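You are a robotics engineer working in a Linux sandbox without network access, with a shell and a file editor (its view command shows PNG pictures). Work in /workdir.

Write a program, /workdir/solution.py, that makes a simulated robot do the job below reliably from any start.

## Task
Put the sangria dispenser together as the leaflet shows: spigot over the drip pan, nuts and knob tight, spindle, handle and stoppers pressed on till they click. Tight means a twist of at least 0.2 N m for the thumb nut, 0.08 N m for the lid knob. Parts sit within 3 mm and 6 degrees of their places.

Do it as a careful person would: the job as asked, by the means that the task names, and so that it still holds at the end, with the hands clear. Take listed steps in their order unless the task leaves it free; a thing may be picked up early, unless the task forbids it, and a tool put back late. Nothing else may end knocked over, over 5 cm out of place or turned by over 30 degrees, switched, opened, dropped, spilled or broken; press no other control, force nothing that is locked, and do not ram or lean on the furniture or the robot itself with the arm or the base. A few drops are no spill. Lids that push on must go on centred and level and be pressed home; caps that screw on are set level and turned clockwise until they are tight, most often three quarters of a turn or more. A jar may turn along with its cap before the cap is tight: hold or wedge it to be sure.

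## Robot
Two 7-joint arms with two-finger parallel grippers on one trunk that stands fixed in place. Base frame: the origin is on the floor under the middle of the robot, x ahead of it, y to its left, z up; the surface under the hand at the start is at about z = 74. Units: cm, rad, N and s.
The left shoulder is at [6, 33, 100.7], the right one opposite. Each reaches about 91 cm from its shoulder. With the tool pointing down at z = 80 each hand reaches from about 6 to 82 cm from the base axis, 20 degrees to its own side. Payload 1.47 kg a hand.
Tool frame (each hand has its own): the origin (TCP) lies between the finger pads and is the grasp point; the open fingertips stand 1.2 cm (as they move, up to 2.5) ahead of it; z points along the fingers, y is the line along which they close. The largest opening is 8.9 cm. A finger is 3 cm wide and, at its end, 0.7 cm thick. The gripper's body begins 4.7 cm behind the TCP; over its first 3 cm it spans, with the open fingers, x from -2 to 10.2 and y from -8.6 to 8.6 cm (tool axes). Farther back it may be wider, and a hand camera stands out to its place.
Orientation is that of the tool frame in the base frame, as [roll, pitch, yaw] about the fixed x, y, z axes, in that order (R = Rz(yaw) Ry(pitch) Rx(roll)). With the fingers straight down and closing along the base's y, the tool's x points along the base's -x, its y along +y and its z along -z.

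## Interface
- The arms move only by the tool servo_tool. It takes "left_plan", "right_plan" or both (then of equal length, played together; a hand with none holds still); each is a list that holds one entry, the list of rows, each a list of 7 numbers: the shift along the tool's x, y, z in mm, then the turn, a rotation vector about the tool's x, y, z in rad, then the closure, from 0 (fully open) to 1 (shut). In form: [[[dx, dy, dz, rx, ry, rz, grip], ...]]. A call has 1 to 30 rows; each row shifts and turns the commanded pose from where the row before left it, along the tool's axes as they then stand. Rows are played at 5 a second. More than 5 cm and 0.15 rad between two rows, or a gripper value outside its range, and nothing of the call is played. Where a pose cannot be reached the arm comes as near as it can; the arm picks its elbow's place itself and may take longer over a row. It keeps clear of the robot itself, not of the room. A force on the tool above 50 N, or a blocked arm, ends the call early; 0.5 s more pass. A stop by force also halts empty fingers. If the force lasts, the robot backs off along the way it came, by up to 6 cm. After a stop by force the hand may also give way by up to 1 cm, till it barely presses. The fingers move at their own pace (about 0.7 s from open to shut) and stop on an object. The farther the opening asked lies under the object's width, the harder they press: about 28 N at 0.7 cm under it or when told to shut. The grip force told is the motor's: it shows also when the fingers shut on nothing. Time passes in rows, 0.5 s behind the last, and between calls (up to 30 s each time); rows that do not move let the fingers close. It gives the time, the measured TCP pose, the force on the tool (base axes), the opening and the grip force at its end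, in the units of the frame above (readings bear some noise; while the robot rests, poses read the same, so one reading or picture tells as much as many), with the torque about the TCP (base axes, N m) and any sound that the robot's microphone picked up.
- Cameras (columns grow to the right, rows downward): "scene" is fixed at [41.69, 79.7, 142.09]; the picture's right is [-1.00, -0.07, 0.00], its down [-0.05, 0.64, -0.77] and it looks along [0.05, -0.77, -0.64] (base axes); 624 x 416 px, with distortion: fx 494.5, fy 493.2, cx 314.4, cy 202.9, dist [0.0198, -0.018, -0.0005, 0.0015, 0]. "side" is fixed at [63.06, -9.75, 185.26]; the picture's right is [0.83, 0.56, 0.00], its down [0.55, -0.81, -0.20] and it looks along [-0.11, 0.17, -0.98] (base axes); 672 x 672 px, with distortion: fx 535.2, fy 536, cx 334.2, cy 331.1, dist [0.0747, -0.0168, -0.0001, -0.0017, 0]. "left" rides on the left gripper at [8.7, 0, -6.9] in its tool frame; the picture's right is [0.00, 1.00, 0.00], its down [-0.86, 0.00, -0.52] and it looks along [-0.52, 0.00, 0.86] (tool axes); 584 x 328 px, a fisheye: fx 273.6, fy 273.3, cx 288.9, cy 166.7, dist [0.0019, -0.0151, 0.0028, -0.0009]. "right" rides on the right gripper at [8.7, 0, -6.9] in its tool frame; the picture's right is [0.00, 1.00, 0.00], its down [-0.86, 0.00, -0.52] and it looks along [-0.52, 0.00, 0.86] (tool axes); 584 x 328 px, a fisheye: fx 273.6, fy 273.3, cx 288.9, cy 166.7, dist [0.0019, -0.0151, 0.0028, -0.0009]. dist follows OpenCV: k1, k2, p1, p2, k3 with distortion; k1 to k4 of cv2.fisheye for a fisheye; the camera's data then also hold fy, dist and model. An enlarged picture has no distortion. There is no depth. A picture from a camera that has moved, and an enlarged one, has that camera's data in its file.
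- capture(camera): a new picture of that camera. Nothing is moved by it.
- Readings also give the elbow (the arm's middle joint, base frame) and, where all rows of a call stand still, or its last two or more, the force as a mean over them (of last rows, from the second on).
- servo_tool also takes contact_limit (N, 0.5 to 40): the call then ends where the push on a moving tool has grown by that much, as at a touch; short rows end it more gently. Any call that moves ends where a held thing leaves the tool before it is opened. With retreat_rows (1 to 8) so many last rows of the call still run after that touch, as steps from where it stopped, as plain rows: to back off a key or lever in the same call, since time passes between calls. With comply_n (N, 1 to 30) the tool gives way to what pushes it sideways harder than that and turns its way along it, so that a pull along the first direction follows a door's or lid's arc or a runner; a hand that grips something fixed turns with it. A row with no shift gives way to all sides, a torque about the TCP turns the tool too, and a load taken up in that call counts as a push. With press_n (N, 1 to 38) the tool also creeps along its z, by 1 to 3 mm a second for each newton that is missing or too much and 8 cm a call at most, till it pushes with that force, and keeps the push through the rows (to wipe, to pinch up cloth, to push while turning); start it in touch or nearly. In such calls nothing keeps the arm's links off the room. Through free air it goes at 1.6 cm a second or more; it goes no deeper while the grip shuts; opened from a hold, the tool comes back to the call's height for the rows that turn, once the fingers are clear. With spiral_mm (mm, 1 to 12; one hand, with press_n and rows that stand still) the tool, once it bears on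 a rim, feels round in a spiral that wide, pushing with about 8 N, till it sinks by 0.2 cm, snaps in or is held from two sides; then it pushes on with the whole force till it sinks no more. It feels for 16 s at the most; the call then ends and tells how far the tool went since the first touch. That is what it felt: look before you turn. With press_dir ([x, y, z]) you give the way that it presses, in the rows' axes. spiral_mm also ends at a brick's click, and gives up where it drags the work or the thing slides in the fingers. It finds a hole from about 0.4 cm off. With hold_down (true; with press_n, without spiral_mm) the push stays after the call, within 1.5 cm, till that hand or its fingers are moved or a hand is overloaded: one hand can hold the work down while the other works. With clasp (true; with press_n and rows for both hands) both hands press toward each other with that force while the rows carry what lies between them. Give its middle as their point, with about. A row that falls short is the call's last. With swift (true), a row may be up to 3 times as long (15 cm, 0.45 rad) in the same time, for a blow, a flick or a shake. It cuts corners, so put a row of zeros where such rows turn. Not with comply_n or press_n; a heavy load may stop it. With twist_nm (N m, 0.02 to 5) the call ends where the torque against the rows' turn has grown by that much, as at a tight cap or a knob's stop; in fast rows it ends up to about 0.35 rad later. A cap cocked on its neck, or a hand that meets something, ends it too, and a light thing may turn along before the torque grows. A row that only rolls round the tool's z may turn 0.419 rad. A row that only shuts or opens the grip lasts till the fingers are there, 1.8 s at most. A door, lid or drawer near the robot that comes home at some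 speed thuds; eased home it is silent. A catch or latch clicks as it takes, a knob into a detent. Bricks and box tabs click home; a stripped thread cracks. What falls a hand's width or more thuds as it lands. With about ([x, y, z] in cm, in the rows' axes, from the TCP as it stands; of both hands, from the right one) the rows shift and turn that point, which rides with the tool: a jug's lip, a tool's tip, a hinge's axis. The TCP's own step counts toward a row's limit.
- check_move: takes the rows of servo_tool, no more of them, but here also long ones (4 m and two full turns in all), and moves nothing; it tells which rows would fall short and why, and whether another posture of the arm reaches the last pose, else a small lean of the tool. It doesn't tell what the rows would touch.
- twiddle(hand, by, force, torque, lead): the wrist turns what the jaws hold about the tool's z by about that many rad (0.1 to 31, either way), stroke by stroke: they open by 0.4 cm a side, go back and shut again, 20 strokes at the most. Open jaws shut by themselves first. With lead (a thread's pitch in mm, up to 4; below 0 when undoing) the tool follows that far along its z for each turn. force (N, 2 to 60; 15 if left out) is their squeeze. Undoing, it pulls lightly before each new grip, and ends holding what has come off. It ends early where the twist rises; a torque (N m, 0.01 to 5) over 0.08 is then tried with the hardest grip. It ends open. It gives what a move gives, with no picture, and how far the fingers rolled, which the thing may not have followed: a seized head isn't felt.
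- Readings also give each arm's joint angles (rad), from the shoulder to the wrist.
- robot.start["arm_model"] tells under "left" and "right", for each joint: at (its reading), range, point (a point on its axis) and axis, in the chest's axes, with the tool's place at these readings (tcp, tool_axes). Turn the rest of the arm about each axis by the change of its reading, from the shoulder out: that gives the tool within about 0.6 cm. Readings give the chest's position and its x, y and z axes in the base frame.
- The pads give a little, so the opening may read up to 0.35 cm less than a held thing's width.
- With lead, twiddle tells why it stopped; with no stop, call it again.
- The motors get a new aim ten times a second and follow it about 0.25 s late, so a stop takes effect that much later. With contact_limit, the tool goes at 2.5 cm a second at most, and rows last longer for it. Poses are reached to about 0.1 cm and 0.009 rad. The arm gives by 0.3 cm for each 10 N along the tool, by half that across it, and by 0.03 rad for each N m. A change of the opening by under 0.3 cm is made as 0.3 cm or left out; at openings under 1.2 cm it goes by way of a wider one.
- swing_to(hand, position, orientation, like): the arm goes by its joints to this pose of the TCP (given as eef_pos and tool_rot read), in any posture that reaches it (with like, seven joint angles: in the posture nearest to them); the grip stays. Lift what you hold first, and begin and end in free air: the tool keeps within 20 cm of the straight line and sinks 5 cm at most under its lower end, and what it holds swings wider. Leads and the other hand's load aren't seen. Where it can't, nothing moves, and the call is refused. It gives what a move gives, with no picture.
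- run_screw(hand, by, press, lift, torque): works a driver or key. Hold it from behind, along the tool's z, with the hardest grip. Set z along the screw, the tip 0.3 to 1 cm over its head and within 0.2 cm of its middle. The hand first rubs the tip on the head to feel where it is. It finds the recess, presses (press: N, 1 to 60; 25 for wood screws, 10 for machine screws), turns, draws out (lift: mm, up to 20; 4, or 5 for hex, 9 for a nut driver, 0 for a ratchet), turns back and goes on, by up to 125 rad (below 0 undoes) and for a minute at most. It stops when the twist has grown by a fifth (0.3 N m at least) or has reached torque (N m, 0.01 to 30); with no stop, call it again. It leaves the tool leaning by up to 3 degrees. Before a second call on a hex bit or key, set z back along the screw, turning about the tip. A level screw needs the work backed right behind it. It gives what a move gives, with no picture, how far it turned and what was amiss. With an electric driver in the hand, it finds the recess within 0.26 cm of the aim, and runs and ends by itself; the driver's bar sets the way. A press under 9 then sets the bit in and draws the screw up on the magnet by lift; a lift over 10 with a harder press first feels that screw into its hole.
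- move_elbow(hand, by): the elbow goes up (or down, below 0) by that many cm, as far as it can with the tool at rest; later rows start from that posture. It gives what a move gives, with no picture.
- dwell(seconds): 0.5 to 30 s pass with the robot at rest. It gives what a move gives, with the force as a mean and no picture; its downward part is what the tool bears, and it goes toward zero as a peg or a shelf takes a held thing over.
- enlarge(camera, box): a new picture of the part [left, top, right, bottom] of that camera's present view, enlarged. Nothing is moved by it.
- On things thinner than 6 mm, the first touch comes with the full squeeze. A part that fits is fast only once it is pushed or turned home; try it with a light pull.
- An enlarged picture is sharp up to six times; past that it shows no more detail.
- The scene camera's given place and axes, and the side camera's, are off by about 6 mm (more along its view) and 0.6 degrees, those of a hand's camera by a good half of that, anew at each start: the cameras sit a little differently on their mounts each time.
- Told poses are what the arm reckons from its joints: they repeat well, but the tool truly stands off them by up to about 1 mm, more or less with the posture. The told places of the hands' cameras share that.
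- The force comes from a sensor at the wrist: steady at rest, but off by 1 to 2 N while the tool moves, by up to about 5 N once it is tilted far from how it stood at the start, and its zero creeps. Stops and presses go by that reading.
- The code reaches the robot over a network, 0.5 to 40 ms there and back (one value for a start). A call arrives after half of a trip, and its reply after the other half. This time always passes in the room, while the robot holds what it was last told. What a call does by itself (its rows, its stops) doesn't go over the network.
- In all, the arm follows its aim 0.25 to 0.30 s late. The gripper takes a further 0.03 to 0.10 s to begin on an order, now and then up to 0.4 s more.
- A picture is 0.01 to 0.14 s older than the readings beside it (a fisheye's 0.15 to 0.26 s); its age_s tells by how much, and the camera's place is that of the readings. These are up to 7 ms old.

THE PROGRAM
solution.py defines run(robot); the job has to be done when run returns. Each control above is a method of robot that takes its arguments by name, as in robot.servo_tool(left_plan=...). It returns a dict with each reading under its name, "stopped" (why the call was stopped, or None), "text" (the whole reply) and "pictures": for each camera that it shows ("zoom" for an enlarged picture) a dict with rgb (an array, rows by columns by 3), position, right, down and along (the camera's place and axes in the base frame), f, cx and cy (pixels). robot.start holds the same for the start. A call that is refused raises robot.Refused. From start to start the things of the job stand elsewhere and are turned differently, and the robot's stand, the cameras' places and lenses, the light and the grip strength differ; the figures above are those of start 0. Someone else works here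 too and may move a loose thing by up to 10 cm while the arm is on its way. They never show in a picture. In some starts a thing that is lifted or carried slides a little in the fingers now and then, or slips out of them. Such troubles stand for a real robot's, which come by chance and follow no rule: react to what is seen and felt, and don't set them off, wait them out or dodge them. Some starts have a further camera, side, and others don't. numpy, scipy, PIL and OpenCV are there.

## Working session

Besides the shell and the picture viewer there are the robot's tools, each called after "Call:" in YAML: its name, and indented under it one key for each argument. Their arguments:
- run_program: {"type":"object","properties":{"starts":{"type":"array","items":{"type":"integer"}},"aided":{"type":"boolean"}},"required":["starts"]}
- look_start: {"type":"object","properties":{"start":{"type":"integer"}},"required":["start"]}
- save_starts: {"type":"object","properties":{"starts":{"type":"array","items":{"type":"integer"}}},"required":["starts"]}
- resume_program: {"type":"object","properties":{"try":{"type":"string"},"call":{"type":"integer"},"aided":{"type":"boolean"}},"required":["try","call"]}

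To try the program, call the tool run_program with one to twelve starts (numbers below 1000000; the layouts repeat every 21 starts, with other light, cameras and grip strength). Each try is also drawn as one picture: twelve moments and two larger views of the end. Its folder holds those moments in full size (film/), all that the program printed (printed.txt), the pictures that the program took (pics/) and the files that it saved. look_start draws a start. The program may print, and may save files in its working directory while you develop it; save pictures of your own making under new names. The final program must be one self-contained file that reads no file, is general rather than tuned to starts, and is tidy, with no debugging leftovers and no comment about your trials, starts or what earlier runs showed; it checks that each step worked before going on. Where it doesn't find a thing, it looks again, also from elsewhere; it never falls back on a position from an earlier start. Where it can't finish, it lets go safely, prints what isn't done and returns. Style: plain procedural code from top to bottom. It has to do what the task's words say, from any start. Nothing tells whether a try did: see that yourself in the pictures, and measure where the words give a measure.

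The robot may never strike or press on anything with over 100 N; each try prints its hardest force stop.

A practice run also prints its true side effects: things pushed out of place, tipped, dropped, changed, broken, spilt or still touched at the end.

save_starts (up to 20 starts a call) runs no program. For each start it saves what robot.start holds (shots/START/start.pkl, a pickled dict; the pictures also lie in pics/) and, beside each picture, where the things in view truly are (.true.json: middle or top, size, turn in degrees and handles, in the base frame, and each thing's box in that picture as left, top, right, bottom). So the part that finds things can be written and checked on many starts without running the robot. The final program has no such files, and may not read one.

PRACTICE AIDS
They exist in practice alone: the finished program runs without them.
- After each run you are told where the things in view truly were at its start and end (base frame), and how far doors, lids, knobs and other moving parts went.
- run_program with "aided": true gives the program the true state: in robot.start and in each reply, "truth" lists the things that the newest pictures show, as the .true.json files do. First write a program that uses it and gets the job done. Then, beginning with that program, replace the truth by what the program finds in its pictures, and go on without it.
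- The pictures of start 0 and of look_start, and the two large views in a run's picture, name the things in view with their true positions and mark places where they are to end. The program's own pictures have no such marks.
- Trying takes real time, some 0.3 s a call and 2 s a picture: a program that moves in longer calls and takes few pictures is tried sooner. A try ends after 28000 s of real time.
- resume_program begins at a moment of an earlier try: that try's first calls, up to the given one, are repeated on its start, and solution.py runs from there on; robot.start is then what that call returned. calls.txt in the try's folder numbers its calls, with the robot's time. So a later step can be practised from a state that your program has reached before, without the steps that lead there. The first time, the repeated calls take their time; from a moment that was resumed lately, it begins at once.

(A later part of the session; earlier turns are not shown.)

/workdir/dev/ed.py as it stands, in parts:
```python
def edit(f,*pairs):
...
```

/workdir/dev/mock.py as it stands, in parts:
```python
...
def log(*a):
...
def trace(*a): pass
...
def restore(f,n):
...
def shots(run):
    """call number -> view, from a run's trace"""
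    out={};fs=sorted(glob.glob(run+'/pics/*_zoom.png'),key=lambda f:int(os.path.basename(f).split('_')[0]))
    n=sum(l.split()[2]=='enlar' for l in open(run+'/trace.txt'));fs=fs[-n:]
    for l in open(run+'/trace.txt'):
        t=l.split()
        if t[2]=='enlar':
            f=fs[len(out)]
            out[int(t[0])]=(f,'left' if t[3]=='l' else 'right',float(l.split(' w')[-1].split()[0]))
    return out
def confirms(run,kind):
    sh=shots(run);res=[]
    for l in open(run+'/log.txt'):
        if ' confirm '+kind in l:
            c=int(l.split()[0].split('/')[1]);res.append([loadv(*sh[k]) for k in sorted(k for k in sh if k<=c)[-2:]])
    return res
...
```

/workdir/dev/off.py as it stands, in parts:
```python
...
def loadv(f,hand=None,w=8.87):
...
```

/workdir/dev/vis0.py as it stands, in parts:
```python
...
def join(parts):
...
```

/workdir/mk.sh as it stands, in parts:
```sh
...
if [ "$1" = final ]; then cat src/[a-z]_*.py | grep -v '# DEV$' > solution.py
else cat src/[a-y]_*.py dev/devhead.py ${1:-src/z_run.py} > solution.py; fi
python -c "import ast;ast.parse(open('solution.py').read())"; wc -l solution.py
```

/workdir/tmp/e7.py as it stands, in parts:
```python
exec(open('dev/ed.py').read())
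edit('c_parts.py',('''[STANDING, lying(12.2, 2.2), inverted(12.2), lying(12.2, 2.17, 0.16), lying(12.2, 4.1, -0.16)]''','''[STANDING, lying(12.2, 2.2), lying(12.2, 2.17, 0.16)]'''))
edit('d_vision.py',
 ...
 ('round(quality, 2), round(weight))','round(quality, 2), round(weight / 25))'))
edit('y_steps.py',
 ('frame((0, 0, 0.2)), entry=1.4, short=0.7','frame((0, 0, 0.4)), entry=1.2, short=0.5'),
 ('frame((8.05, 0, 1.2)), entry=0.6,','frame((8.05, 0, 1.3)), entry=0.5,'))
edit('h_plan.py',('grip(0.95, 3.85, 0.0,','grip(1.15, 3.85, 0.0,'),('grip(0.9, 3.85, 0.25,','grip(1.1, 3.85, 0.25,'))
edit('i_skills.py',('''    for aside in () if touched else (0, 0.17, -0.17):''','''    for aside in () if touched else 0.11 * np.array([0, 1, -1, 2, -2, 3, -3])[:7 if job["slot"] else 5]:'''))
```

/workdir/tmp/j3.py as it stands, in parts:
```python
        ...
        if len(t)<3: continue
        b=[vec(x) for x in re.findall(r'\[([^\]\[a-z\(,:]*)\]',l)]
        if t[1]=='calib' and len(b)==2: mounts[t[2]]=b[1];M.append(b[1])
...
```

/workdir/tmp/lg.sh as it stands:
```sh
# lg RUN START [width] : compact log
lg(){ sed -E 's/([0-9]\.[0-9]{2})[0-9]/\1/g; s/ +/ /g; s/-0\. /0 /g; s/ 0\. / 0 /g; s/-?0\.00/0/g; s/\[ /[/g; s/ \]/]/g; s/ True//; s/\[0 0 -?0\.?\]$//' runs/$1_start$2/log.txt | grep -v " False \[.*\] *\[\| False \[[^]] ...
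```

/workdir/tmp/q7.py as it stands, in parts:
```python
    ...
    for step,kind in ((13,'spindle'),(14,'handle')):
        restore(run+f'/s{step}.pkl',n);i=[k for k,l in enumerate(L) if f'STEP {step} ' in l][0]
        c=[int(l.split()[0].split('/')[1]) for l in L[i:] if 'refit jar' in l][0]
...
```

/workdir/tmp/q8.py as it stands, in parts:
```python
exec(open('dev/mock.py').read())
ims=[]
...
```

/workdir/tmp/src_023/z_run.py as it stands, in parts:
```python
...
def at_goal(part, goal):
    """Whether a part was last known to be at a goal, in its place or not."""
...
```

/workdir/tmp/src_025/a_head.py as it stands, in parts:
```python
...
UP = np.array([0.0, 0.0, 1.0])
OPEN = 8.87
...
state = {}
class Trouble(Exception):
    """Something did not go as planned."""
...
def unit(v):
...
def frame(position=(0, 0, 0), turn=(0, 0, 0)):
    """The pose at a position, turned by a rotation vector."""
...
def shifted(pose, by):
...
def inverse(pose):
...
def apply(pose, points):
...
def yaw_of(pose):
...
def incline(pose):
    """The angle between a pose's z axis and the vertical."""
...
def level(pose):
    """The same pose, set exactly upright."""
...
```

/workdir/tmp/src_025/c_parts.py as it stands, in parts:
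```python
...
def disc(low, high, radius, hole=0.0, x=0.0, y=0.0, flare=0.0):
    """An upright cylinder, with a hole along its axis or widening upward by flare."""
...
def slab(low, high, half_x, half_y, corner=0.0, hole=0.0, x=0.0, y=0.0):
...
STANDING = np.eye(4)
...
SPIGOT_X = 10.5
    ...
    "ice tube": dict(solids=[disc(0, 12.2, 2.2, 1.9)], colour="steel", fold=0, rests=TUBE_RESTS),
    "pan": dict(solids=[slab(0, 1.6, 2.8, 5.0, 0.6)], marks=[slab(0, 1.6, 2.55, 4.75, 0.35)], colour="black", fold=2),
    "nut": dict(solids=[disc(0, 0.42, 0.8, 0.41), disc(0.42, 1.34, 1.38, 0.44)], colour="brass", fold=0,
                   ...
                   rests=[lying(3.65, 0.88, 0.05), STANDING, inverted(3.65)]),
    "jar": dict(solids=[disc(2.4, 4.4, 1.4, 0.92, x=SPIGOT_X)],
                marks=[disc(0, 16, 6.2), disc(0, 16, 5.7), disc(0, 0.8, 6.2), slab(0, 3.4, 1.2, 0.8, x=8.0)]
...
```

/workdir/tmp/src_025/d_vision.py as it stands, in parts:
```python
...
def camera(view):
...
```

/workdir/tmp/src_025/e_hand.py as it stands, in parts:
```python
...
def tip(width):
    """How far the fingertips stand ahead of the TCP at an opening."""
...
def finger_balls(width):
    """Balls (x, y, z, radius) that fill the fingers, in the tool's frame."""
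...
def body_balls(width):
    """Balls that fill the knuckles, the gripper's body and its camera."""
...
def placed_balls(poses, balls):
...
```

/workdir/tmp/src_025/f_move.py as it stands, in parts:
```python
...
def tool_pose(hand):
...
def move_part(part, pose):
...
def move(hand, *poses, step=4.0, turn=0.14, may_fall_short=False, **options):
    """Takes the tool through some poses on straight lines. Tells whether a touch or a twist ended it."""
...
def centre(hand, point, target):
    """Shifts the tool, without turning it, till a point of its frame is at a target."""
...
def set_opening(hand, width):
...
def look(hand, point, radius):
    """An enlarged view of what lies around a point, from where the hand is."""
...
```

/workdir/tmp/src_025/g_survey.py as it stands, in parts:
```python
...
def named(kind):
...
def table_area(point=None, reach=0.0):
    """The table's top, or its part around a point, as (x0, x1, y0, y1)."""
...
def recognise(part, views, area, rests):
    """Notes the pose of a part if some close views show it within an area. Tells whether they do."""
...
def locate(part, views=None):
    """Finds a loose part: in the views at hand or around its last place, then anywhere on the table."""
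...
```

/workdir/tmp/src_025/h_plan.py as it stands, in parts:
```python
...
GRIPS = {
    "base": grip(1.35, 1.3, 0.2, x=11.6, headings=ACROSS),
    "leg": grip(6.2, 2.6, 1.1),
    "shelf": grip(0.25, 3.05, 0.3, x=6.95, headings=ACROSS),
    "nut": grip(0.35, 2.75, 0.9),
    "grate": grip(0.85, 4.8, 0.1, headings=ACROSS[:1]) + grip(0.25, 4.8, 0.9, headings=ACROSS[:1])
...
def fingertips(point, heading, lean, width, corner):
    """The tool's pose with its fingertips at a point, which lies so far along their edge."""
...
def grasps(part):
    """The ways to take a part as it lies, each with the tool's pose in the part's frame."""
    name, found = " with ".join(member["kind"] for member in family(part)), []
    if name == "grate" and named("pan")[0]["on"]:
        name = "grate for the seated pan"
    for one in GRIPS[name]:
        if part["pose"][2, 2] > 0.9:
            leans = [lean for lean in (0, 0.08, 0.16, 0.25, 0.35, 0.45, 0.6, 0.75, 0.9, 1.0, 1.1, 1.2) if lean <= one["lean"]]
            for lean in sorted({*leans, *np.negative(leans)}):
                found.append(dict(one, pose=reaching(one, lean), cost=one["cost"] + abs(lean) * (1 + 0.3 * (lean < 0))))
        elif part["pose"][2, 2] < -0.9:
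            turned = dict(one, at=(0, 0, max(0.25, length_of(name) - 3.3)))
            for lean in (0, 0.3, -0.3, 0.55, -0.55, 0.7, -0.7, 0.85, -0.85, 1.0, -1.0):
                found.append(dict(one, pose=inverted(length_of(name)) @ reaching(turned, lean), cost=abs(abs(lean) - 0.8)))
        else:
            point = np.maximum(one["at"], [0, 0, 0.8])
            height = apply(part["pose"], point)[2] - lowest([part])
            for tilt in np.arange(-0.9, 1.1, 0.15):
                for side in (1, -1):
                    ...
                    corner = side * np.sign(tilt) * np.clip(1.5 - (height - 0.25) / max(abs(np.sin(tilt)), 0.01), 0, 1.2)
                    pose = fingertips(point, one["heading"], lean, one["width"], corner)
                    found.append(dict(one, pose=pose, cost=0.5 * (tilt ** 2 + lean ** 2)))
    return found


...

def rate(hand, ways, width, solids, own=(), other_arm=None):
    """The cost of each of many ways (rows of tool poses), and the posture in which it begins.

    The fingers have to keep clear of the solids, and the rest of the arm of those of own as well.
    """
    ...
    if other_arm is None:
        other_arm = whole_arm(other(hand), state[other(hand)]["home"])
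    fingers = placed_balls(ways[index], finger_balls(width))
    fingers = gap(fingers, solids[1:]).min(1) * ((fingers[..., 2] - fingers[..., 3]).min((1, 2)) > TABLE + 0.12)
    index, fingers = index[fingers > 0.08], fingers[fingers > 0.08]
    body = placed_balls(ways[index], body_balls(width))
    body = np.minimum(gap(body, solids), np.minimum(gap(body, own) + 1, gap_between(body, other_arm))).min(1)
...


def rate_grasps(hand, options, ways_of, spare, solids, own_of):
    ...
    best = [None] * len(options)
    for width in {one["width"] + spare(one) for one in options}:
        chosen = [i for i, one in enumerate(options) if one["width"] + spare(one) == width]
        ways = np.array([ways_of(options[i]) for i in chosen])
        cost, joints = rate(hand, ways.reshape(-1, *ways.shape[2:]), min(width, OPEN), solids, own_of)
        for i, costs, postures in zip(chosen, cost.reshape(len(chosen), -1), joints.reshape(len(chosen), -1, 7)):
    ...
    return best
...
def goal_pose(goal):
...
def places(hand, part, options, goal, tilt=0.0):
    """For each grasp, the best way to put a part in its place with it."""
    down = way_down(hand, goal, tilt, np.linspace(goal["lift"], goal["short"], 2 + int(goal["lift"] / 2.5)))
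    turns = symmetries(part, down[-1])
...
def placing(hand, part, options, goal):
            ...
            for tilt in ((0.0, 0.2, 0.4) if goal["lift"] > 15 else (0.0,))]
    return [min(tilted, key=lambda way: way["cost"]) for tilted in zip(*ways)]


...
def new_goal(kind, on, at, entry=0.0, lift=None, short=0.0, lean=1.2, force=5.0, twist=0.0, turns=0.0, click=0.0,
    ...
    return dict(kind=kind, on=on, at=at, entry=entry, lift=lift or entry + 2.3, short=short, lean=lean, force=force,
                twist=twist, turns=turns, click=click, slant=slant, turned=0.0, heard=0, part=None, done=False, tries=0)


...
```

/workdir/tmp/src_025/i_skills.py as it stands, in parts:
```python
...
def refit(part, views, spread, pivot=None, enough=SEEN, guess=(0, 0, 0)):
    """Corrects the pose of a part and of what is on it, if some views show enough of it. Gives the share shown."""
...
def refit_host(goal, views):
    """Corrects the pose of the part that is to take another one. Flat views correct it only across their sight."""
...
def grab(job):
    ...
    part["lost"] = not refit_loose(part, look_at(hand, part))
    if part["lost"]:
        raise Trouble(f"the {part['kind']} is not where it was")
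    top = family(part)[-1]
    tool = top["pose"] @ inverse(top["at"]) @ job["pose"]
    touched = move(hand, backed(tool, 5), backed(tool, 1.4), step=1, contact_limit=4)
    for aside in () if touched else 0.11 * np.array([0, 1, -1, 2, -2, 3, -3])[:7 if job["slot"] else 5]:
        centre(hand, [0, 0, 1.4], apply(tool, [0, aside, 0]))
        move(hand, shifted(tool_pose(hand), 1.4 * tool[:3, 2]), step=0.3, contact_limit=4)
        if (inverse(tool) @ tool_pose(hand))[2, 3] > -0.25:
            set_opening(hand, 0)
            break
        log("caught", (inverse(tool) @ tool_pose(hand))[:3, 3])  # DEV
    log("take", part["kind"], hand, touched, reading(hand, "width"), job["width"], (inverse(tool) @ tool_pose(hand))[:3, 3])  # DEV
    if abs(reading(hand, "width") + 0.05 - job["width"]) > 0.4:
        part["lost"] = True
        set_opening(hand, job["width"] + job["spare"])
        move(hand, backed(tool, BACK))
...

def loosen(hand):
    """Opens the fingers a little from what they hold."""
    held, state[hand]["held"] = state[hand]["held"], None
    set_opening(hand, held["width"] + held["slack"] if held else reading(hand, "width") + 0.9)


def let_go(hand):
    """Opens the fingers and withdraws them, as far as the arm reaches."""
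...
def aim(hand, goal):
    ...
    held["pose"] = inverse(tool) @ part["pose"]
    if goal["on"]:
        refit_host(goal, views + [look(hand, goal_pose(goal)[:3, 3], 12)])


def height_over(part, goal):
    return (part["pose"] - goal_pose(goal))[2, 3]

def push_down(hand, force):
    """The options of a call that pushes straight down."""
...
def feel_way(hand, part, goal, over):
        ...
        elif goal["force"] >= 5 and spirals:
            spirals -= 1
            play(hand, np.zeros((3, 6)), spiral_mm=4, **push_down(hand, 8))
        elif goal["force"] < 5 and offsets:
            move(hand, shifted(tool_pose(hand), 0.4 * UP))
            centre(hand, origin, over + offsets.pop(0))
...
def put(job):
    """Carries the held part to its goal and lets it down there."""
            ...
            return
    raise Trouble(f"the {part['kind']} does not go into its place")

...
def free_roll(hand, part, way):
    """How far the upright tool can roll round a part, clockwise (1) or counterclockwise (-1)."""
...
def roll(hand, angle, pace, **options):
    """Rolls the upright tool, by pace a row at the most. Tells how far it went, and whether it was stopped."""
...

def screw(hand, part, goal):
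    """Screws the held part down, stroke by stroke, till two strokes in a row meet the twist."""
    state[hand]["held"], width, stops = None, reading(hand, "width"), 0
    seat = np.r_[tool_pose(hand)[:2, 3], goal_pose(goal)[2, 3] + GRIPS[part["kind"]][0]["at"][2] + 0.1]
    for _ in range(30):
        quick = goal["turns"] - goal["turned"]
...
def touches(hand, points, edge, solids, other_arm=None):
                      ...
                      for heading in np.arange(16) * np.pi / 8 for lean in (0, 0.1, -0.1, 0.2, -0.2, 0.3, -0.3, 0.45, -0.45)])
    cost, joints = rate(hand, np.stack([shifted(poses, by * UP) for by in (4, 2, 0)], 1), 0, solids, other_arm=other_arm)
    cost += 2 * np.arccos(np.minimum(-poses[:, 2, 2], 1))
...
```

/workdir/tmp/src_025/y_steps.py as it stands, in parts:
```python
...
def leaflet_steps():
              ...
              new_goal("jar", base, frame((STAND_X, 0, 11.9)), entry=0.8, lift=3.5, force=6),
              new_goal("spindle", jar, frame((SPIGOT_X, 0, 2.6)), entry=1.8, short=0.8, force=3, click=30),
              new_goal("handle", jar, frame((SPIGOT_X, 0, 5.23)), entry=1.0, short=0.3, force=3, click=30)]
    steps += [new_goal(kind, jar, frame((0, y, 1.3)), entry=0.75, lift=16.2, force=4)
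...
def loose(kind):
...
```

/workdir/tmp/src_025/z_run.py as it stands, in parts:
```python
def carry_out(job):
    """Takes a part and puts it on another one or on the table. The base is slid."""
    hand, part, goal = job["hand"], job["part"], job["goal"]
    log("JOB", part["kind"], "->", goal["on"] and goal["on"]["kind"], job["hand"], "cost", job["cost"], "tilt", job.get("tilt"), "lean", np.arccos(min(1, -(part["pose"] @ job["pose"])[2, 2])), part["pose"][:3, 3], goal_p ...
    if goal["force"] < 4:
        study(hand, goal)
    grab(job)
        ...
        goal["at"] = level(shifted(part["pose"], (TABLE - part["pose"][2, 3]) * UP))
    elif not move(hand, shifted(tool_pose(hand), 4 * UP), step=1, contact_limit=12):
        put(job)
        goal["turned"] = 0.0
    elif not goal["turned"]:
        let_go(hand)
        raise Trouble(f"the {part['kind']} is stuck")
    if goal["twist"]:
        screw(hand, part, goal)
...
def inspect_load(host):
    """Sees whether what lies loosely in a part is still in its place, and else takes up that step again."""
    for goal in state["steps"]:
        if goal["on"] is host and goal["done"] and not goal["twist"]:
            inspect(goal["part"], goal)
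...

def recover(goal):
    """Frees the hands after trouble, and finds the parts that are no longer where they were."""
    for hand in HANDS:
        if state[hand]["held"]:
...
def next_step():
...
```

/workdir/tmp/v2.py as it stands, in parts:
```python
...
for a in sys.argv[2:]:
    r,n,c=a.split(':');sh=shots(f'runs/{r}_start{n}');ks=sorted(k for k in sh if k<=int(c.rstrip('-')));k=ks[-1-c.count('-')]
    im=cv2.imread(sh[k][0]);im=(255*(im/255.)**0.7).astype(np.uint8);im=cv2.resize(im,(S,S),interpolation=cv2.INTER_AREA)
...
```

View /workdir/tmp/a.png

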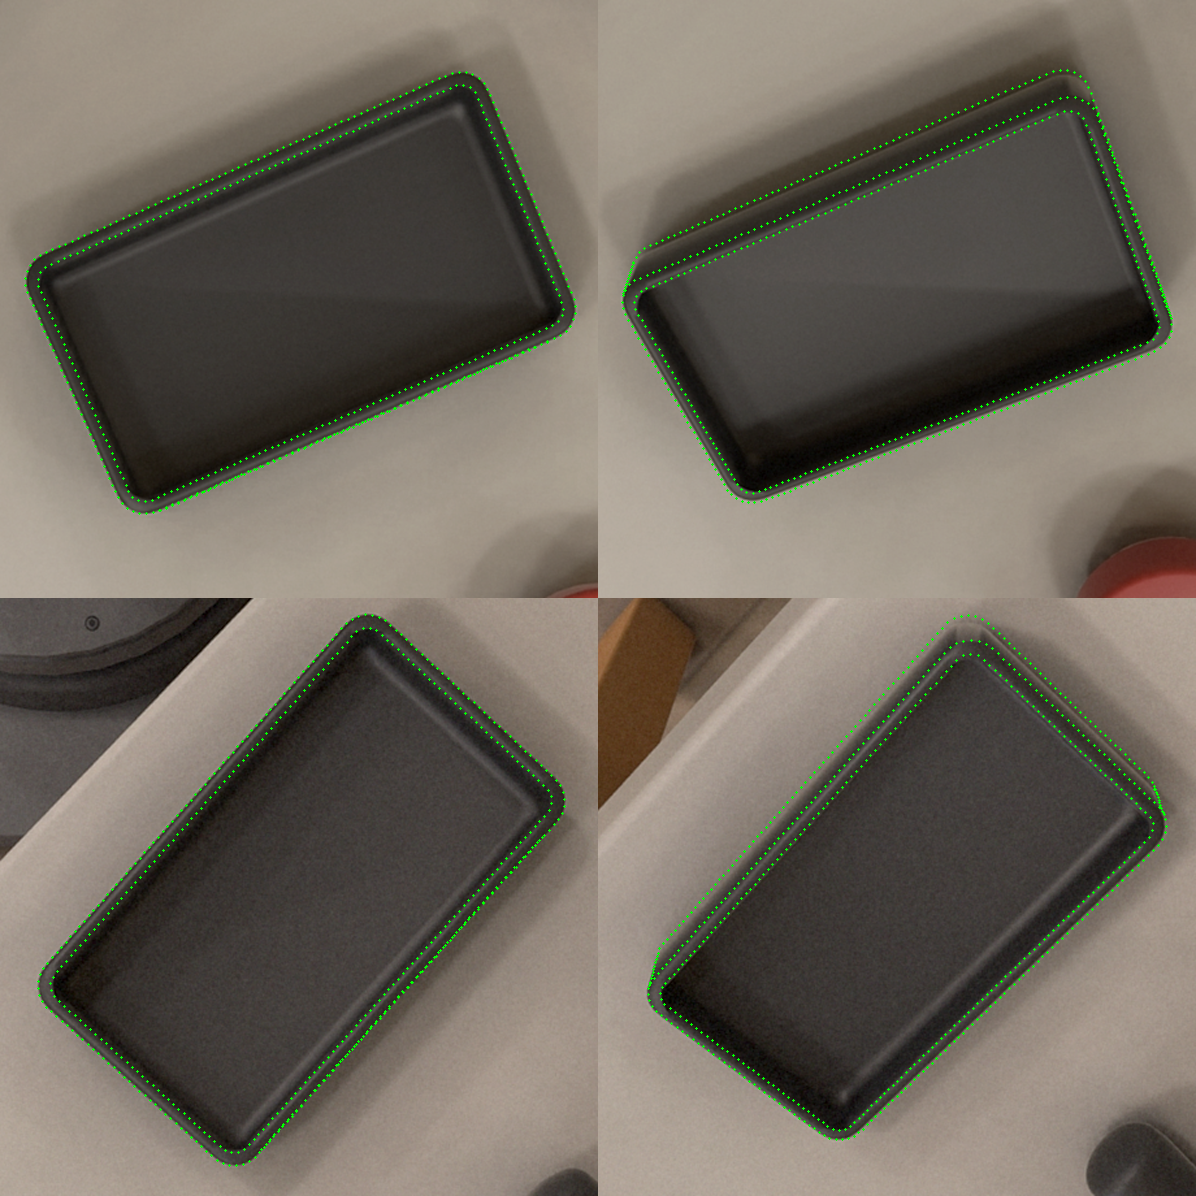

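```bash
cd /workdir; export OMP_NUM_THREADS=1 OPENBLAS_NUM_THREADS=1
python - <<'E'
exec(open('dev/ed.py').read())
edit('c_parts.py',
("""    "pan": dict(solids=[slab(0, 1.6, 2.8, 5.0, 0.6)], marks=[slab(0, 1.6, 2.55, 4.75, 0.35)], colour="black", fold=2),""",
"""    "pan": dict(solids=[slab(0.3, 1.6, 2.8, 5.0, 0.6)], marks=[slab(0, 1.6, 2.55, 4.75, 0.35)],
                bulk=[slab(0, 0.3, 2.6, 4.8, 0.4)], colour="black", fold=2),"""),
("""solids=[disc(2.4, 4.4, 1.4, 0.92, x=SPIGOT_X)],""","""solids=[disc(2.4, 4.46, 1.4, 0.86, x=SPIGOT_X), disc(4.46, 4.6, 1.4, 1.0, x=SPIGOT_X, flare=-0.14)],"""))
edit('y_steps.py',("frame((SPIGOT_X, 0, 2.6))","frame((SPIGOT_X, 0, 2.8))"),("frame((SPIGOT_X, 0, 5.23))","frame((SPIGOT_X, 0, 5.43))"))
E
./mk.sh
cat > tmp/q9.py <<'E'
exec(open('dev/mock.py').read())
import re
def vec(s): return np.array([float(x) for x in s.split()])
def B(l): return [vec(x) for x in re.findall(r'\[([^\]\[a-z\(,:]*)\]',l)]
kind,step={'grate':('grate',10),'spindle':('spindle',13),'handle':('handle',14)}[sys.argv[1]]
for r,n in [('025',n) for n in (41,42,43,45,46,47,48,49,50)]:
    run=f'runs/{r}_start{n}';sh=shots(run);L=open(run+'/log.txt').read().split('\n')
    i=[k for k,l in enumerate(L) if f'STEP {step} ' in l][0];j=[k for k,l in enumerate(L) if f'STEP {step+1} ' in l][0]
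    i=[k for k in range(i,j) if f'JOB {kind} -> ' in L[k] and 'None' not in L[k]][-1];L=L[i:j];C=lambda l:int(l.split()[0].split('/')[1])
    restore(run+f'/s{step}.pkl',n);goal=state['steps'][step];host=goal['on'];hk=host['kind']
    goal['at']={10:goal['at'],13:frame((10.5,0,2.8)),14:frame((10.5,0,5.43))}[step]
    if step==14: named('spindle')[0]['pose']=host['pose']@frame((10.5,0,2.8))
    seat=B(L[0])[1];move_part(host,shifted(host['pose'],(seat-goal_pose(goal)[:3,3])*[1,1,0]))
    cs=[C(l) for l in L if f'confirm {hk}' in l or f'refit {hk}' in l];part=named(kind)[0];part['lost']=True
    study_views=[loadv(*sh[k]) for k in sorted(k for k in sh if k<=cs[0])[-2:]]
    # old estimate at success
    old=seat.copy();succ=None;arm=np.array([0,0,0.])
    for l in L:
        if f'confirm {hk}' in l: old=B(l)[0]
        if f'refit {hk}' in l and ' True ' in l:
            b=B(l);old=old+b[0]+np.cross(b[1],seat-host['pose'][:3,3])
        if ' sink ' in l: succ=old+B(l)[0];cnt=1
    if host['on']: refit_host(goal,study_views)
    else: recognise(host,study_views,table_area(seat,2),[STANDING])
    P=host['pose'];a=goal_pose(goal)[:3,3]
    c=[C(l) for l in L if ' slid ' in l][0];sl=B([l for l in L if ' slid ' in l][0])
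    views=[loadv(*sh[k]) for k in sorted(k for k in sh if k<=c+1)[-2:]]
    sight=unit((a-camera(views[0])[:3,3])*[1,1,0]);R=np.array([sight,np.cross(UP,sight)])
    tr=[l for l in open(run+'/trace.txt') if int(l.split()[0])==c][0]
    T=frame(vec(tr.split(' e[')[1].split(']')[0].replace(',',' ')),Rotation.from_euler('xyz',vec(tr.split(' t[')[1].split(']')[0].replace(',',' '))).as_rotvec())
    part['lost']=False;part['pose']=shifted(goal_pose(goal),goal['lift']*UP)
    o=[f"study {R@(succ-a)}"]
    piv=frame(a,(0,0,np.arctan2(sight[1],sight[0])))
    for sp in ([0,.15,0,0,0,0],[.3,.3,0,0,0,.03]):
        move_part(host,P);q=refit(host,views,sp,piv);o.append(f"q{q:.2f} {R@(succ-goal_pose(goal)[:3,3])} yaw {yaw_of(host['pose']@inverse(P)):.3f}")
    print(n,' | '.join(o),'slid',R@sl[0])
E
sed -i '2i np.set_printoptions(precision=2,suppress=True,floatmode="fixed",sign=" ")' tmp/q9.py
(python tmp/q9.py grate > tmp/o1.txt 2>&1 &); python tmp/q9.py spindle; python tmp/q9.py handle; cat tmp/o1.txt
```

```text
2164 solution.py
41 study [ 0.06 -0.06] | q0.54 [ 0.06  0.01] yaw 0.000 | q0.58 [ 0.01 -0.03] yaw 0.000 slid [-0.03  0.05]
42 study [ 0.05 -0.04] | q0.44 [ 0.05 -0.03] yaw -0.000 | q0.53 [-0.09 -0.05] yaw 0.014 slid [ 0.02 -0.02]
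43 study [ 0.03 -0.07] | q0.51 [ 0.03  0.01] yaw -0.000 | q0.66 [-0.04  0.03] yaw -0.003 slid [ 0.06 -0.00]
45 study [-0.05  0.00] | q0.45 [-0.05  0.00] yaw -0.000 | q0.46 [-0.05  0.00] yaw -0.029 slid [-0.01  0.11]
46 study [ 0.15  0.11] | q0.47 [ 0.15  0.07] yaw -0.000 | q0.54 [ 0.03  0.09] yaw -0.004 slid [ 0.01  0.11]
47 study [ 0.09 -0.00] | q0.41 [ 0.09  0.03] yaw -0.000 | q0.47 [-0.04  0.02] yaw -0.006 slid [ 0.01  0.03]
48 study [-0.13 -0.03] | q0.37 [-0.13 -0.11] yaw -0.000 | q0.61 [ 0.04 -0.05] yaw -0.003 slid [ 0.07 -0.00]
49 study [-0.09 -0.05] | q0.50 [-0.09  0.02] yaw 0.000 | q0.57 [ 0.06  0.01] yaw -0.011 slid [ 0.02  0.01]
50 study [-0.03 -0.01] | q0.54 [-0.03 -0.06] yaw -0.000 | q0.55 [-0.05 -0.06] yaw -0.004 slid [ 0.02  0.03]
41 study [-0.12  0.04] | q0.60 [-0.12  0.07] yaw -0.000 | q0.60 [-0.16  0.07] yaw -0.017 slid [ 0.02 -0.02]
42 study [-0.20 -0.07] | q0.58 [-0.20 -0.03] yaw -0.000 | q0.59 [-0.21 -0.04] yaw -0.004 slid [ 0.01 -0.09]
43 study [-0.09  0.03] | q0.45 [-0.09 -0.13] yaw -0.000 | q0.56 [-0.30  0.04] yaw 0.001 slid [ 0.00 -0.08]
45 study [-0.14  0.01] | q0.54 [-0.14  0.02] yaw 0.000 | q0.60 [ 0.01  0.04] yaw 0.017 slid [ 0.02 -0.02]
46 study [-0.01  0.10] | q0.53 [-0.01  0.05] yaw -0.000 | q0.56 [ 0.10  0.05] yaw 0.001 slid [ 0.02  0.07]
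47 study [-0.06  0.16] | q0.57 [-0.06  0.08] yaw -0.000 | q0.64 [-0.02  0.09] yaw -0.002 slid [-0.05  0.09]
48 study [-0.03 -0.05] | q0.67 [-0.03 -0.00] yaw -0.000 | q0.68 [-0.02 -0.01] yaw -0.001 slid [ 0.06  0.03]
49 study [-0.11 -0.05] | q0.51 [-0.11  0.00] yaw -0.000 | q0.53 [-0.20 -0.01] yaw -0.005 slid [ 0.02 -0.05]
50 study [ 0.00 -0.06] | q0.62 [ 0.00 -0.08] yaw 0.000 | q0.64 [-0.00 -0.04] yaw 0.006 slid [ 0.02 -0.03]
41 study [ 0.03 -0.09] | q0.37 [ 0.03  0.12] yaw 0.000 | q0.83 [-0.09 -0.06] yaw -0.004 slid [-0.00 -0.11]
42 study [ 0.05  0.12] | q0.59 [ 0.05  0.12] yaw -0.000 | q0.67 [-0.02  0.03] yaw 0.022 slid [ 0.00  0.10]
43 study [-0.14 -0.21] | q0.58 [-0.14 -0.19] yaw -0.000 | q0.81 [-0.18 -0.18] yaw -0.003 slid [ 0.03 -0.28]
45 study [-0.01  0.08] | q0.26 [-0.01  0.08] yaw 0.000 | q0.67 [-0.09  0.00] yaw -0.005 slid [ 0.01  0.05]
46 study [ 0.16 -0.01] | q0.50 [ 0.16  0.02] yaw 0.000 | q0.66 [ 0.03  0.01] yaw 0.004 slid [ 0.00 -0.15]
47 study [ 0.08 -0.08] | q0.48 [ 0.08 -0.03] yaw -0.000 | q0.58 [-0.01 -0.05] yaw -0.001 slid [-0.00 -0.05]
48 study [-0.13 -0.05] | q0.77 [-0.13 -0.04] yaw -0.000 | q0.79 [-0.15 -0.03] yaw -0.000 slid [-0.00  0.02]
49 study [-0.04 -0.09] | q0.65 [-0.04 -0.08] yaw -0.000 | q0.81 [-0.07 -0.09] yaw 0.002 slid [ 0.01 -0.13]
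50 study [-0.11  0.04] | q0.58 [-0.11  0.03] yaw -0.000 | q0.66 [-0.22  0.06] yaw -0.007 slid [ 0.01  0.03]
```

```bash
cd /workdir; . tmp/lg.sh; for n in 43 45; do lg 025 $n 400 | grep -v "match\|found" | awk '/STEP 11/{p=1} /STEP 12/{exit} p' | cut -c1-150 | grep -v "STEP\|search\|caught"; echo; done;  lg 025 41 400 | grep -v "match\|found" | awk '/STEP 5/{p=1} /STEP 6/{exit} p' | cut -c1-150 | grep -v "STEP\|search\|caught" | head -8; lg 025 47 400 | grep -v "match\|found" | awk '/STEP 17/{p=1} /STEP 18/{exit} p' | cut -c1-150 | grep -v "STEP\|search\|caught" | head -7;  lg 025 49 400 | grep -v "match\|found" | awk '/STEP 19/{p=1} p' | cut -c1-150 | grep -v "STEP\|search\|caught\|stroke\|refit"
```

```text
1935/1218 JOB pan -> base right cost 1.85 tilt 0 lean 0 [44.65 -11.96 74.] [46.58 5.16 75.3]
1945/1225 refit pan 0.77 [-0.14 -0.08 0] [0 0. 0]
1945/1225 refit grate 0.95 [0 0 0] 
1970/1247 take pan right False 4.75 3.85 [0.12 -0.39 -0.76]
1971/1249 TROUBLE the fingers missed the pan
1992/1267 confirm pan [44.91 -11.99 74.] [0 0 1.]
1999/1273 refit pan 0.70 [-0.11 0 0] 
1999/1273 refit grate 0.96 [-0.05 -0.08 0] 
1999/1273 check grate 0.96 0 0
1999/1273 JOB pan -> base right cost 1.85 tilt 0 lean 0 [44.79 -11.99 74.] [46.58 5.16 75.3]
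2003/1277 refit pan 0.81 [0.02 -0.06 0] 
2003/1277 refit grate 0.95 [0 0 0] 
2013/1280 take pan right False 3.91 3.85 [0.02 0.03 -0.08]
2024/1286 refit pan 0.63 [0.40 0.07 -0.31] 
2024/1286 slid [0.06 0.14 -0.07] sight [0.79 -0.18 -0.58]
2024/1287 refit base 0.65 [-0.05 -0.10 0] [0 0 -0.01]
2030/1289 tuck [0.13 0 0] [1.5 -0.1 1.1]
2034/1291 wall 0.42 [1.3 -2.1 0.8]
2038/1293 wall 0.66 [3.2 0.5 -2.4]
2046/1302 refit base 0.67 [0.01 -0.06 0] 
2046/1302 refit pan 0.83 [-0.06 -0.04 -0.06] 
2046/1302 check pan 0.83 -0.06 0
2052/1308 refit pan 0.77 [-0.03 -0.06 0] 
2052/1308 refit grate 0.94 [-0.11 0.05 -0.04] 
2052/1308 check grate 0.94 -0.04 0

971/597 JOB pan -> base left cost 1.70 tilt 0 lean 0 [34.93 -19.31 74.] [56.27 5.57 75.3]
977/601 refit pan 0.74 [-0.04 0 0] [0 0. 0]
977/601 refit grate 0.85 [0 0 0] 
1003/625 take pan left False 4.72 3.85 [0.09 -0.28 -0.70]
1005/627 TROUBLE the fingers missed the pan
1030/648 confirm pan [35.02 -19.54 74.] [0 0 1.]
1038/654 refit pan 0.64 [-0.01 -0.06 0] [0 0. 0]
1038/654 refit grate 0.84 [-0.04 0.01 -0.03] 
1038/654 check grate 0.84 -0.03 0
1038/654 JOB pan -> base left cost 1.70 tilt 0 lean 0 [35.01 -19.60 74.] [56.27 5.57 75.3]
1049/661 refit pan 0.72 [0.05 0 0] 
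1049/661 refit grate 0.85 [0.03 -0.01 0] 
1069/673 take pan left False 3.94 3.85 [0.07 -0.16 -0.05]
1079/679 refit pan 0.62 [-0.35 0.01 -0.40] [0. 0 0.]
1079/679 slid [-0.06 0.11 -0.22] sight [-0.77 -0.27 -0.57]
1079/680 refit base 0.64 [0.11 0.28 0] 
1084/682 tuck [-0.06 -0.06 -0.14] [0.1 0.2 0.1]
1087/684 wall 0.39 [0.1 -0.8 -0.9]
1092/686 wall 0.56 [-0.7 -0.1 -1.1]
1101/694 refit base 0.60 [-0.03 -0.13 0] 
1101/694 refit pan 0.71 [0.06 -0.13 -0.19] [0 0.01 0]
1101/694 check pan 0.71 -0.19 0.01
1111/701 refit pan 0.67 [0 0.01 0] [0. 0 0]
1111/701 refit grate 0.73 [-0.28 -0.14 0.04] [0 0.02 0]
1111/701 check grate 0.73 0.04 0.02

314/179 JOB shelf -> base right cost 0.47 tilt 0 lean 0 [42.99 11.31 74.] [54.59 -7.6 85.3]
324/186 refit shelf 0.88 [-0.15 0.01 0] 
346/206 take shelf right False 5.12 3.05 [0 -0.15 -0.93]
348/208 TROUBLE the fingers missed the shelf
371/228 confirm shelf [46.01 10.48 74.] [0 0 1.]
371/228 JOB shelf -> base right cost 0.48 tilt 0 lean 0 [46.01 10.48 74.] [54.59 -7.6 85.3]
384/236 refit shelf 0.83 [-0.16 -0.08 0] 
390/239 take shelf right False 3.09 3.05 [0. 0.03 0.02]
1431/957 JOB blue stopper -> ice tube right cost 0.98 tilt 0 lean 0 [70.91 -29.29 74.] [47.93 -9.63 98.6]
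1437/962 refit blue stopper 0.82 [-0.05 0.03 0] [0 0. -0.]
1446/968 take blue stopper right False 0.0 4.40 
1448/970 TROUBLE the fingers missed the blue stopper
1483/990 confirm blue stopper [75.25 -23.14 74.] [0 0 1.]
1483/990 JOB blue stopper -> ice tube right cost 1.07 tilt 0 lean 0.08 [75.25 -23.14 74.] [47.93 -9.63 98.6]
1491/994 refit blue stopper 0.78 [-0.04 0.04 0] 
1401/926 JOB lid -> None right cost 1.56 tilt 0 lean 0.45 [85.34 -18.34 74.] [52.79 23.38 74.]
1407/931 TROUBLE the lid is not where it was
1436/951 confirm lid [88.51 -26.62 74.] [0 0 1.]
1436/951 JOB lid -> None right cost 1.74 tilt 0 lean 0.60 [88.51 -26.62 74.] [52.79 23.38 74.]
1450/961 take lid right False 0.76 0.80 [0.05 0.04 -0.04]
1469/967 slid [0.04 -0.07 -0.14] sight [-0.18 0 -0.98]
1470/968 TROUBLE the lid slipped out of the fingers
1473/970 TROUBLE a swing was stopped: stopped (right hand): the held thing left the tool; the commanded pose is now the measured one
1502/993 confirm lid [52.72 23.16 74.] [0 0 1.]
1502/993 JOB knob -> None left cost 2.10 tilt 0 lean 0.25 [76.27 4.65 74.] [46.51 -16.90 74.]
1523/1003 take knob left False 3.17 3.15 [-0.05 0.01 -0.03]
1537/1010 slid [-0.01 0 -0.01] sight [-0.51 -0.14 -0.84]
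[0.06 -0.07 -0.02]
1546/1017 JOB knob -> lid left cost 0.48 tilt 0 lean 0 [46.56 -17.00 74.] [52.72 23.16 75.8]
1559/1027 take knob left False 3.2 3.15 [-0.01 0.10 0.02]
1569/1033 slid [0 0.02 -0.10] sight [-0.68 0.17 -0.70]
[0.07 -0.01 0.26]
1628/1069 JOB lid -> jar right cost 0.72 tilt 0 lean 0.25 [53.67 22.78 74.] [59.40 0.37 101.1]
1648/1080 take lid right False 3.17 3.15 [0.04 -0.09 0]
1656/1085 slid [0.06 -0.09 -0.10] sight [-0.38 -0.22 -0.89]
[0.01 0 -0.11]
1667/1095 check lid 0.45 0.12 0
```

```bash
cd /workdir; export OMP_NUM_THREADS=1 OPENBLAS_NUM_THREADS=1
python - <<'E'
exec(open('dev/ed.py').read())
edit('h_plan.py',
("""                    pose = fingertips(point, one["heading"], lean, one["width"], corner)
                    found.append(dict(one, pose=pose, cost=0.5 * (tilt ** 2 + lean ** 2)))
""","""                    for corner, extra in [(corner, 0)] + [(-0.9 * side, 0.2)] * int(tilt < 0.35):
                        pose = fingertips(point, one["heading"], lean, one["width"], corner)
                        found.append(dict(one, pose=pose, cost=0.5 * (tilt ** 2 + lean ** 2) + extra))
"""),
("def rate(hand, ways, width, solids,","def rate(hand, ways, widths, solids,"),
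("The fingers have to keep clear of the solids, and","The fingers have to keep clear of the solids at each of some openings, and"),
("""of the solids at each of some openings, and the rest of the arm of those of own as well.""","""of the solids at all widths, and the rest of the arm of those of own as well."""),
("placed_balls(ways[index], finger_balls(width))","placed_balls(ways[index], np.vstack([finger_balls(width) for width in widths]))"),
("placed_balls(ways[index], body_balls(width))","placed_balls(ways[index], body_balls(max(widths)))"),
("""    for width in {one["width"] + spare(one) for one in options}:
        chosen = [i for i, one in enumerate(options) if one["width"] + spare(one) == width]
""","""    openings = [(one["width"], min(one["width"] + spare(one), OPEN)) for one in options]
    for widths in set(openings):
        chosen = [i for i, pair in enumerate(openings) if pair == widths]
"""),
("min(width, OPEN), solids, own_of)","widths, solids, own_of)"),
("    for one in GRIPS[name]:","    for one in GRIPS.get(name, GRIPS[part[\"kind\"]]):"),
("""    return [min(tilted, key=lambda way: way["cost"]) for tilted in zip(*ways)]
""","""    ways = [min(tilted, key=lambda way: way["cost"]) for tilted in zip(*ways)]
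    for way in ways:
        way["cost"] += sum(job["hand"] == hand and np.abs(job["above"] - way["above"]).max() < 0.3 for job in goal["failed"])
    return ways
"""),
('''    """For each grasp, the best way to put a part in its place with it."""
    ways = [[dict''','''    """For each grasp, the best way to put a part in its place with it. Ways like one that failed come later."""
    ways = [[dict'''),
("""turned=0.0, heard=0, part=None, done=False, tries=0)
""","""turned=0.0, heard=0, part=None, done=False, tries=0,
                failed=[])


def narrow(goal):
    return goal["force"] < 4
"""))
edit('i_skills.py',
("0.11 * np.array([0, 1, -1, 2, -2, 3, -3])[:7 if job[\"slot\"] else 5]","0.08 * np.array([0, 1, -1, 2, -2, 3, -3, 4, -4] if job[\"slot\"] else [0, 3, -3])"),
("""    if goal["on"]:
        refit_host(goal, views + [look(hand, goal_pose(goal)[:3, 3], 12)])
""","""    if goal["on"]:
        studied = goal["on"]["pose"]
        refit_host(goal, views + [look(hand, goal_pose(goal)[:3, 3], 12)])
        if narrow(goal):
            move_part(goal["on"], level((studied + goal["on"]["pose"]) / 2))
"""),
("""            spirals -= 1
""","""            spirals -= 1
            for angle in (0.8, -0.8) if goal["twist"] and not spirals else ():
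                roll(hand, angle, 0.12, **push_down(hand, 8))
"""),
("""    raise Trouble(f"the {part['kind']} does not go into its place")""","""    goal["failed"].append(job)
    raise Trouble(f"the {part['kind']} does not go into its place")"""),
("""def screw(hand, part, goal):
""",'''def regrip(hand, part, seat, width, back):
    """Lets go of a threaded part, rolls back round it by up to an angle, and takes it again with the tool upright."""
    loosen(hand)
    tool = tool_pose(hand)
    if incline(tool) < np.pi - 0.02:
        move(hand, fingertips(seat, np.arctan2(tool[1, 0], tool[0, 0]), 0, width, 0))
    roll(hand, -min(free_roll(hand, part, -1), back), 0.41)
    centre(hand, [0, 0, tip(width)], seat)
    set_opening(hand, 0)


def screw(hand, part, goal):
'''),
("""    seat = np.r_[tool_pose(hand)[:2, 3], goal_pose(goal)[2, 3] + GRIPS[part["kind"]][0]["at"][2] + 0.1]
""","""    seat = apply(tool_pose(hand), [0, 0, tip(width)])
    seat[2] = goal_pose(goal)[2, 3] + GRIPS[part["kind"]][0]["at"][2] + 0.1
    if incline(tool_pose(hand)) < np.pi - 0.04:
        regrip(hand, part, seat, width, 0)
"""),
("""        loosen(hand)
        roll(hand, -min(free_roll(hand, part, -1), 1.6 if stopped else 6), 0.41)
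        centre(hand, [0, 0, tip(width)], seat)
        set_opening(hand, 0)
    part["lost"] = True""","""        regrip(hand, part, seat, width, 1.6 if stopped else 6)
    part["lost"] = True"""),
("for by in (4, 2, 0)], 1), 0, solids,","for by in (4, 2, 0)], 1), [0], solids,"))
edit('z_run.py',
("""    if goal["force"] < 4:
        study""","""    if narrow(goal):
        study"""),
("""    elif not move(hand, shifted(tool_pose(hand), 4 * UP), step=1, contact_limit=12):
        put(job)
        goal["turned"] = 0.0
    elif not goal["turned"]:
        let_go(hand)
        raise Trouble(f"the {part['kind']} is stuck")
""","""    elif not (at_goal(part, goal) and 0 < goal["turned"] < 2 * goal["turns"]):
        if move(hand, shifted(tool_pose(hand), 4 * UP), step=1, contact_limit=12):
            let_go(hand)
            raise Trouble(f"the {part['kind']} is stuck")
        put(job)
        goal["turned"] = 0.0
"""),
('''"""Takes a part and puts it on another one or on the table. The base is slid."""''','''"""Takes a part and puts it on another one or on the table. The base is slid; a part on its thread stays there."""'''),
("""goal["done"] and not goal["twist"]:""","""goal["done"] and not goal["twist"] and not goal["click"]:"""),
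("""        if part["lost"]:
            locate(part)
            inspect_load(part)
""",'''        if part["lost"]:
            riders = [one for one in loose(goal["kind"]) if part is goal["on"] and at_goal(one, goal)]
            locate(part)
            for one in riders:
                move_part(one, goal_pose(goal))
                one["lost"] = True
            inspect_load(part)


def review_jar():
    """Takes up the jar's step again if the work on its spigot has turned it."""
    jar, goal = named("jar")[0], next(goal for goal in state["steps"] if goal["kind"] == "jar")
    if goal["done"] and not named("ice tube")[0]["on"] and abs(yaw_of(inverse(goal_pose(goal)) @ jar["pose"])) > 0.07:
        log("jar turned", yaw_of(inverse(goal_pose(goal)) @ jar["pose"]))  # DEV
        jar["on"], goal["part"], goal["done"] = None, None, False
'''),
("""            recover(goal)
            if next_step()""","""            recover(goal)
            review_jar()
            if next_step()"""))
E
./mk.sh; grep -n "rate(" src/*.py | cut -c1-150
(timeout 570 python tmp/p2.py 3 17 0 1 2 4 5 6 7 8 > tmp/o1.txt 2>&1 &); timeout 570 python tmp/p2.py 9 10 11 12 13 14 15 16 18 19 2>&1 | cut -c1-300; cat tmp/o1.txt | cut -c1-300
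```

```text
2204 solution.py
src/d_vision.py:94:    for number, scatter in enumerate((1.5, 0.7, 0.3, 0.1, 0, 0, 0)):
src/d_vision.py:131:def calibrate(hand, base, views):
src/d_vision.py:250:            for channel, value in enumerate((-np.cos(twice), -np.sin(twice))):
src/f_move.py:230:    tools = np.array([pointing(i * np.pi / 8, lean) for i, lean in enumerate(leans)])
src/g_survey.py:54:        if np.median(calibrate(hand, fitted, [view for view in views if view["hand"] == hand])) > 0.15:
src/h_plan.py:93:def rate(hand, ways, widths, solids, own=(), other_arm=None):
src/h_plan.py:127:        chosen = [i for i, pair in enumerate(openings) if pair == widths]
src/h_plan.py:129:        cost, joints = rate(hand, ways.reshape(-1, *ways.shape[2:]), widths, solids, own_of)
src/i_skills.py:368:    cost, joints = rate(hand, np.stack([shifted(poses, by * UP) for by in (4, 2, 0)], 1), [0], solids, other_arm=other_arm)
9 <blue  44 6s> ice :r2.0 (lid 2s) 33
10 (nut 8s) (nut 5s) (pan 1s) spin:r2.7 (knob 7s) 56
11 <spind 48 5s> (grate 1s) (lid 2s) 34
12 (lid 1s) 33
13 <pan 35 0s> <base 11 0s> (nut 9s) (nut 3s) (grate 1s) (baske 9s) (lid 1s) (knob 5s) 57
14 <base 3 0s> <spind 48 5s> (lid 1s) 30
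15 <nut 46 5s> <base 11 0s> pan:r2.1 (lid 2s) 39
16 <leg 30 8s> <spind 31 1s> <base 5 0s> (nut 8s) (ice t 9s) bask:r2.0 (lid 1s) 51
18 <blue  26 5s> <nut 32 5s> <base 7 0s> <grate 23 4s> (handl 2s) (red s 3s) (lid 1s) 43
19 <base 3 0s> (grate 1s) (ice t 9s) (spind 2s) (handl 2s) (lid 1s) (knob 5s) 48
3 (nut 5s) (spind 2s) Ps0.1 (handl 3s) (lid 3s) 45
17 <spind 30 6s> (nut 6s) (grate 1s) (handl 1s) (lid 2s) (knob 5s) 48
0 <handl 31 5s> (nut 8s) (lid 2s) 40
1 <nut 29 6s> <spind 24 2s> <base 7 0s> (baske 12s) (lid 1s) 48
2 <pan 19 1s> <spind 20 2s> <base 10 0s> (grate 3s) (baske 8s) (lid 1s) 42
4 <blue  28 7s> ice :r2.1 (lid 2s) 41
5 <handl 37 7s> <spind 42 2s> grat:r2.0 pan:r2.0 (lid 2s) 37
6 (nut 4s) (ice t 14s) (baske 10s) (lid 2s) 56
7 <nut 20 6s> <nut 38 6s> <base 3 0s> (lid 1s) (knob 5s) 44
```

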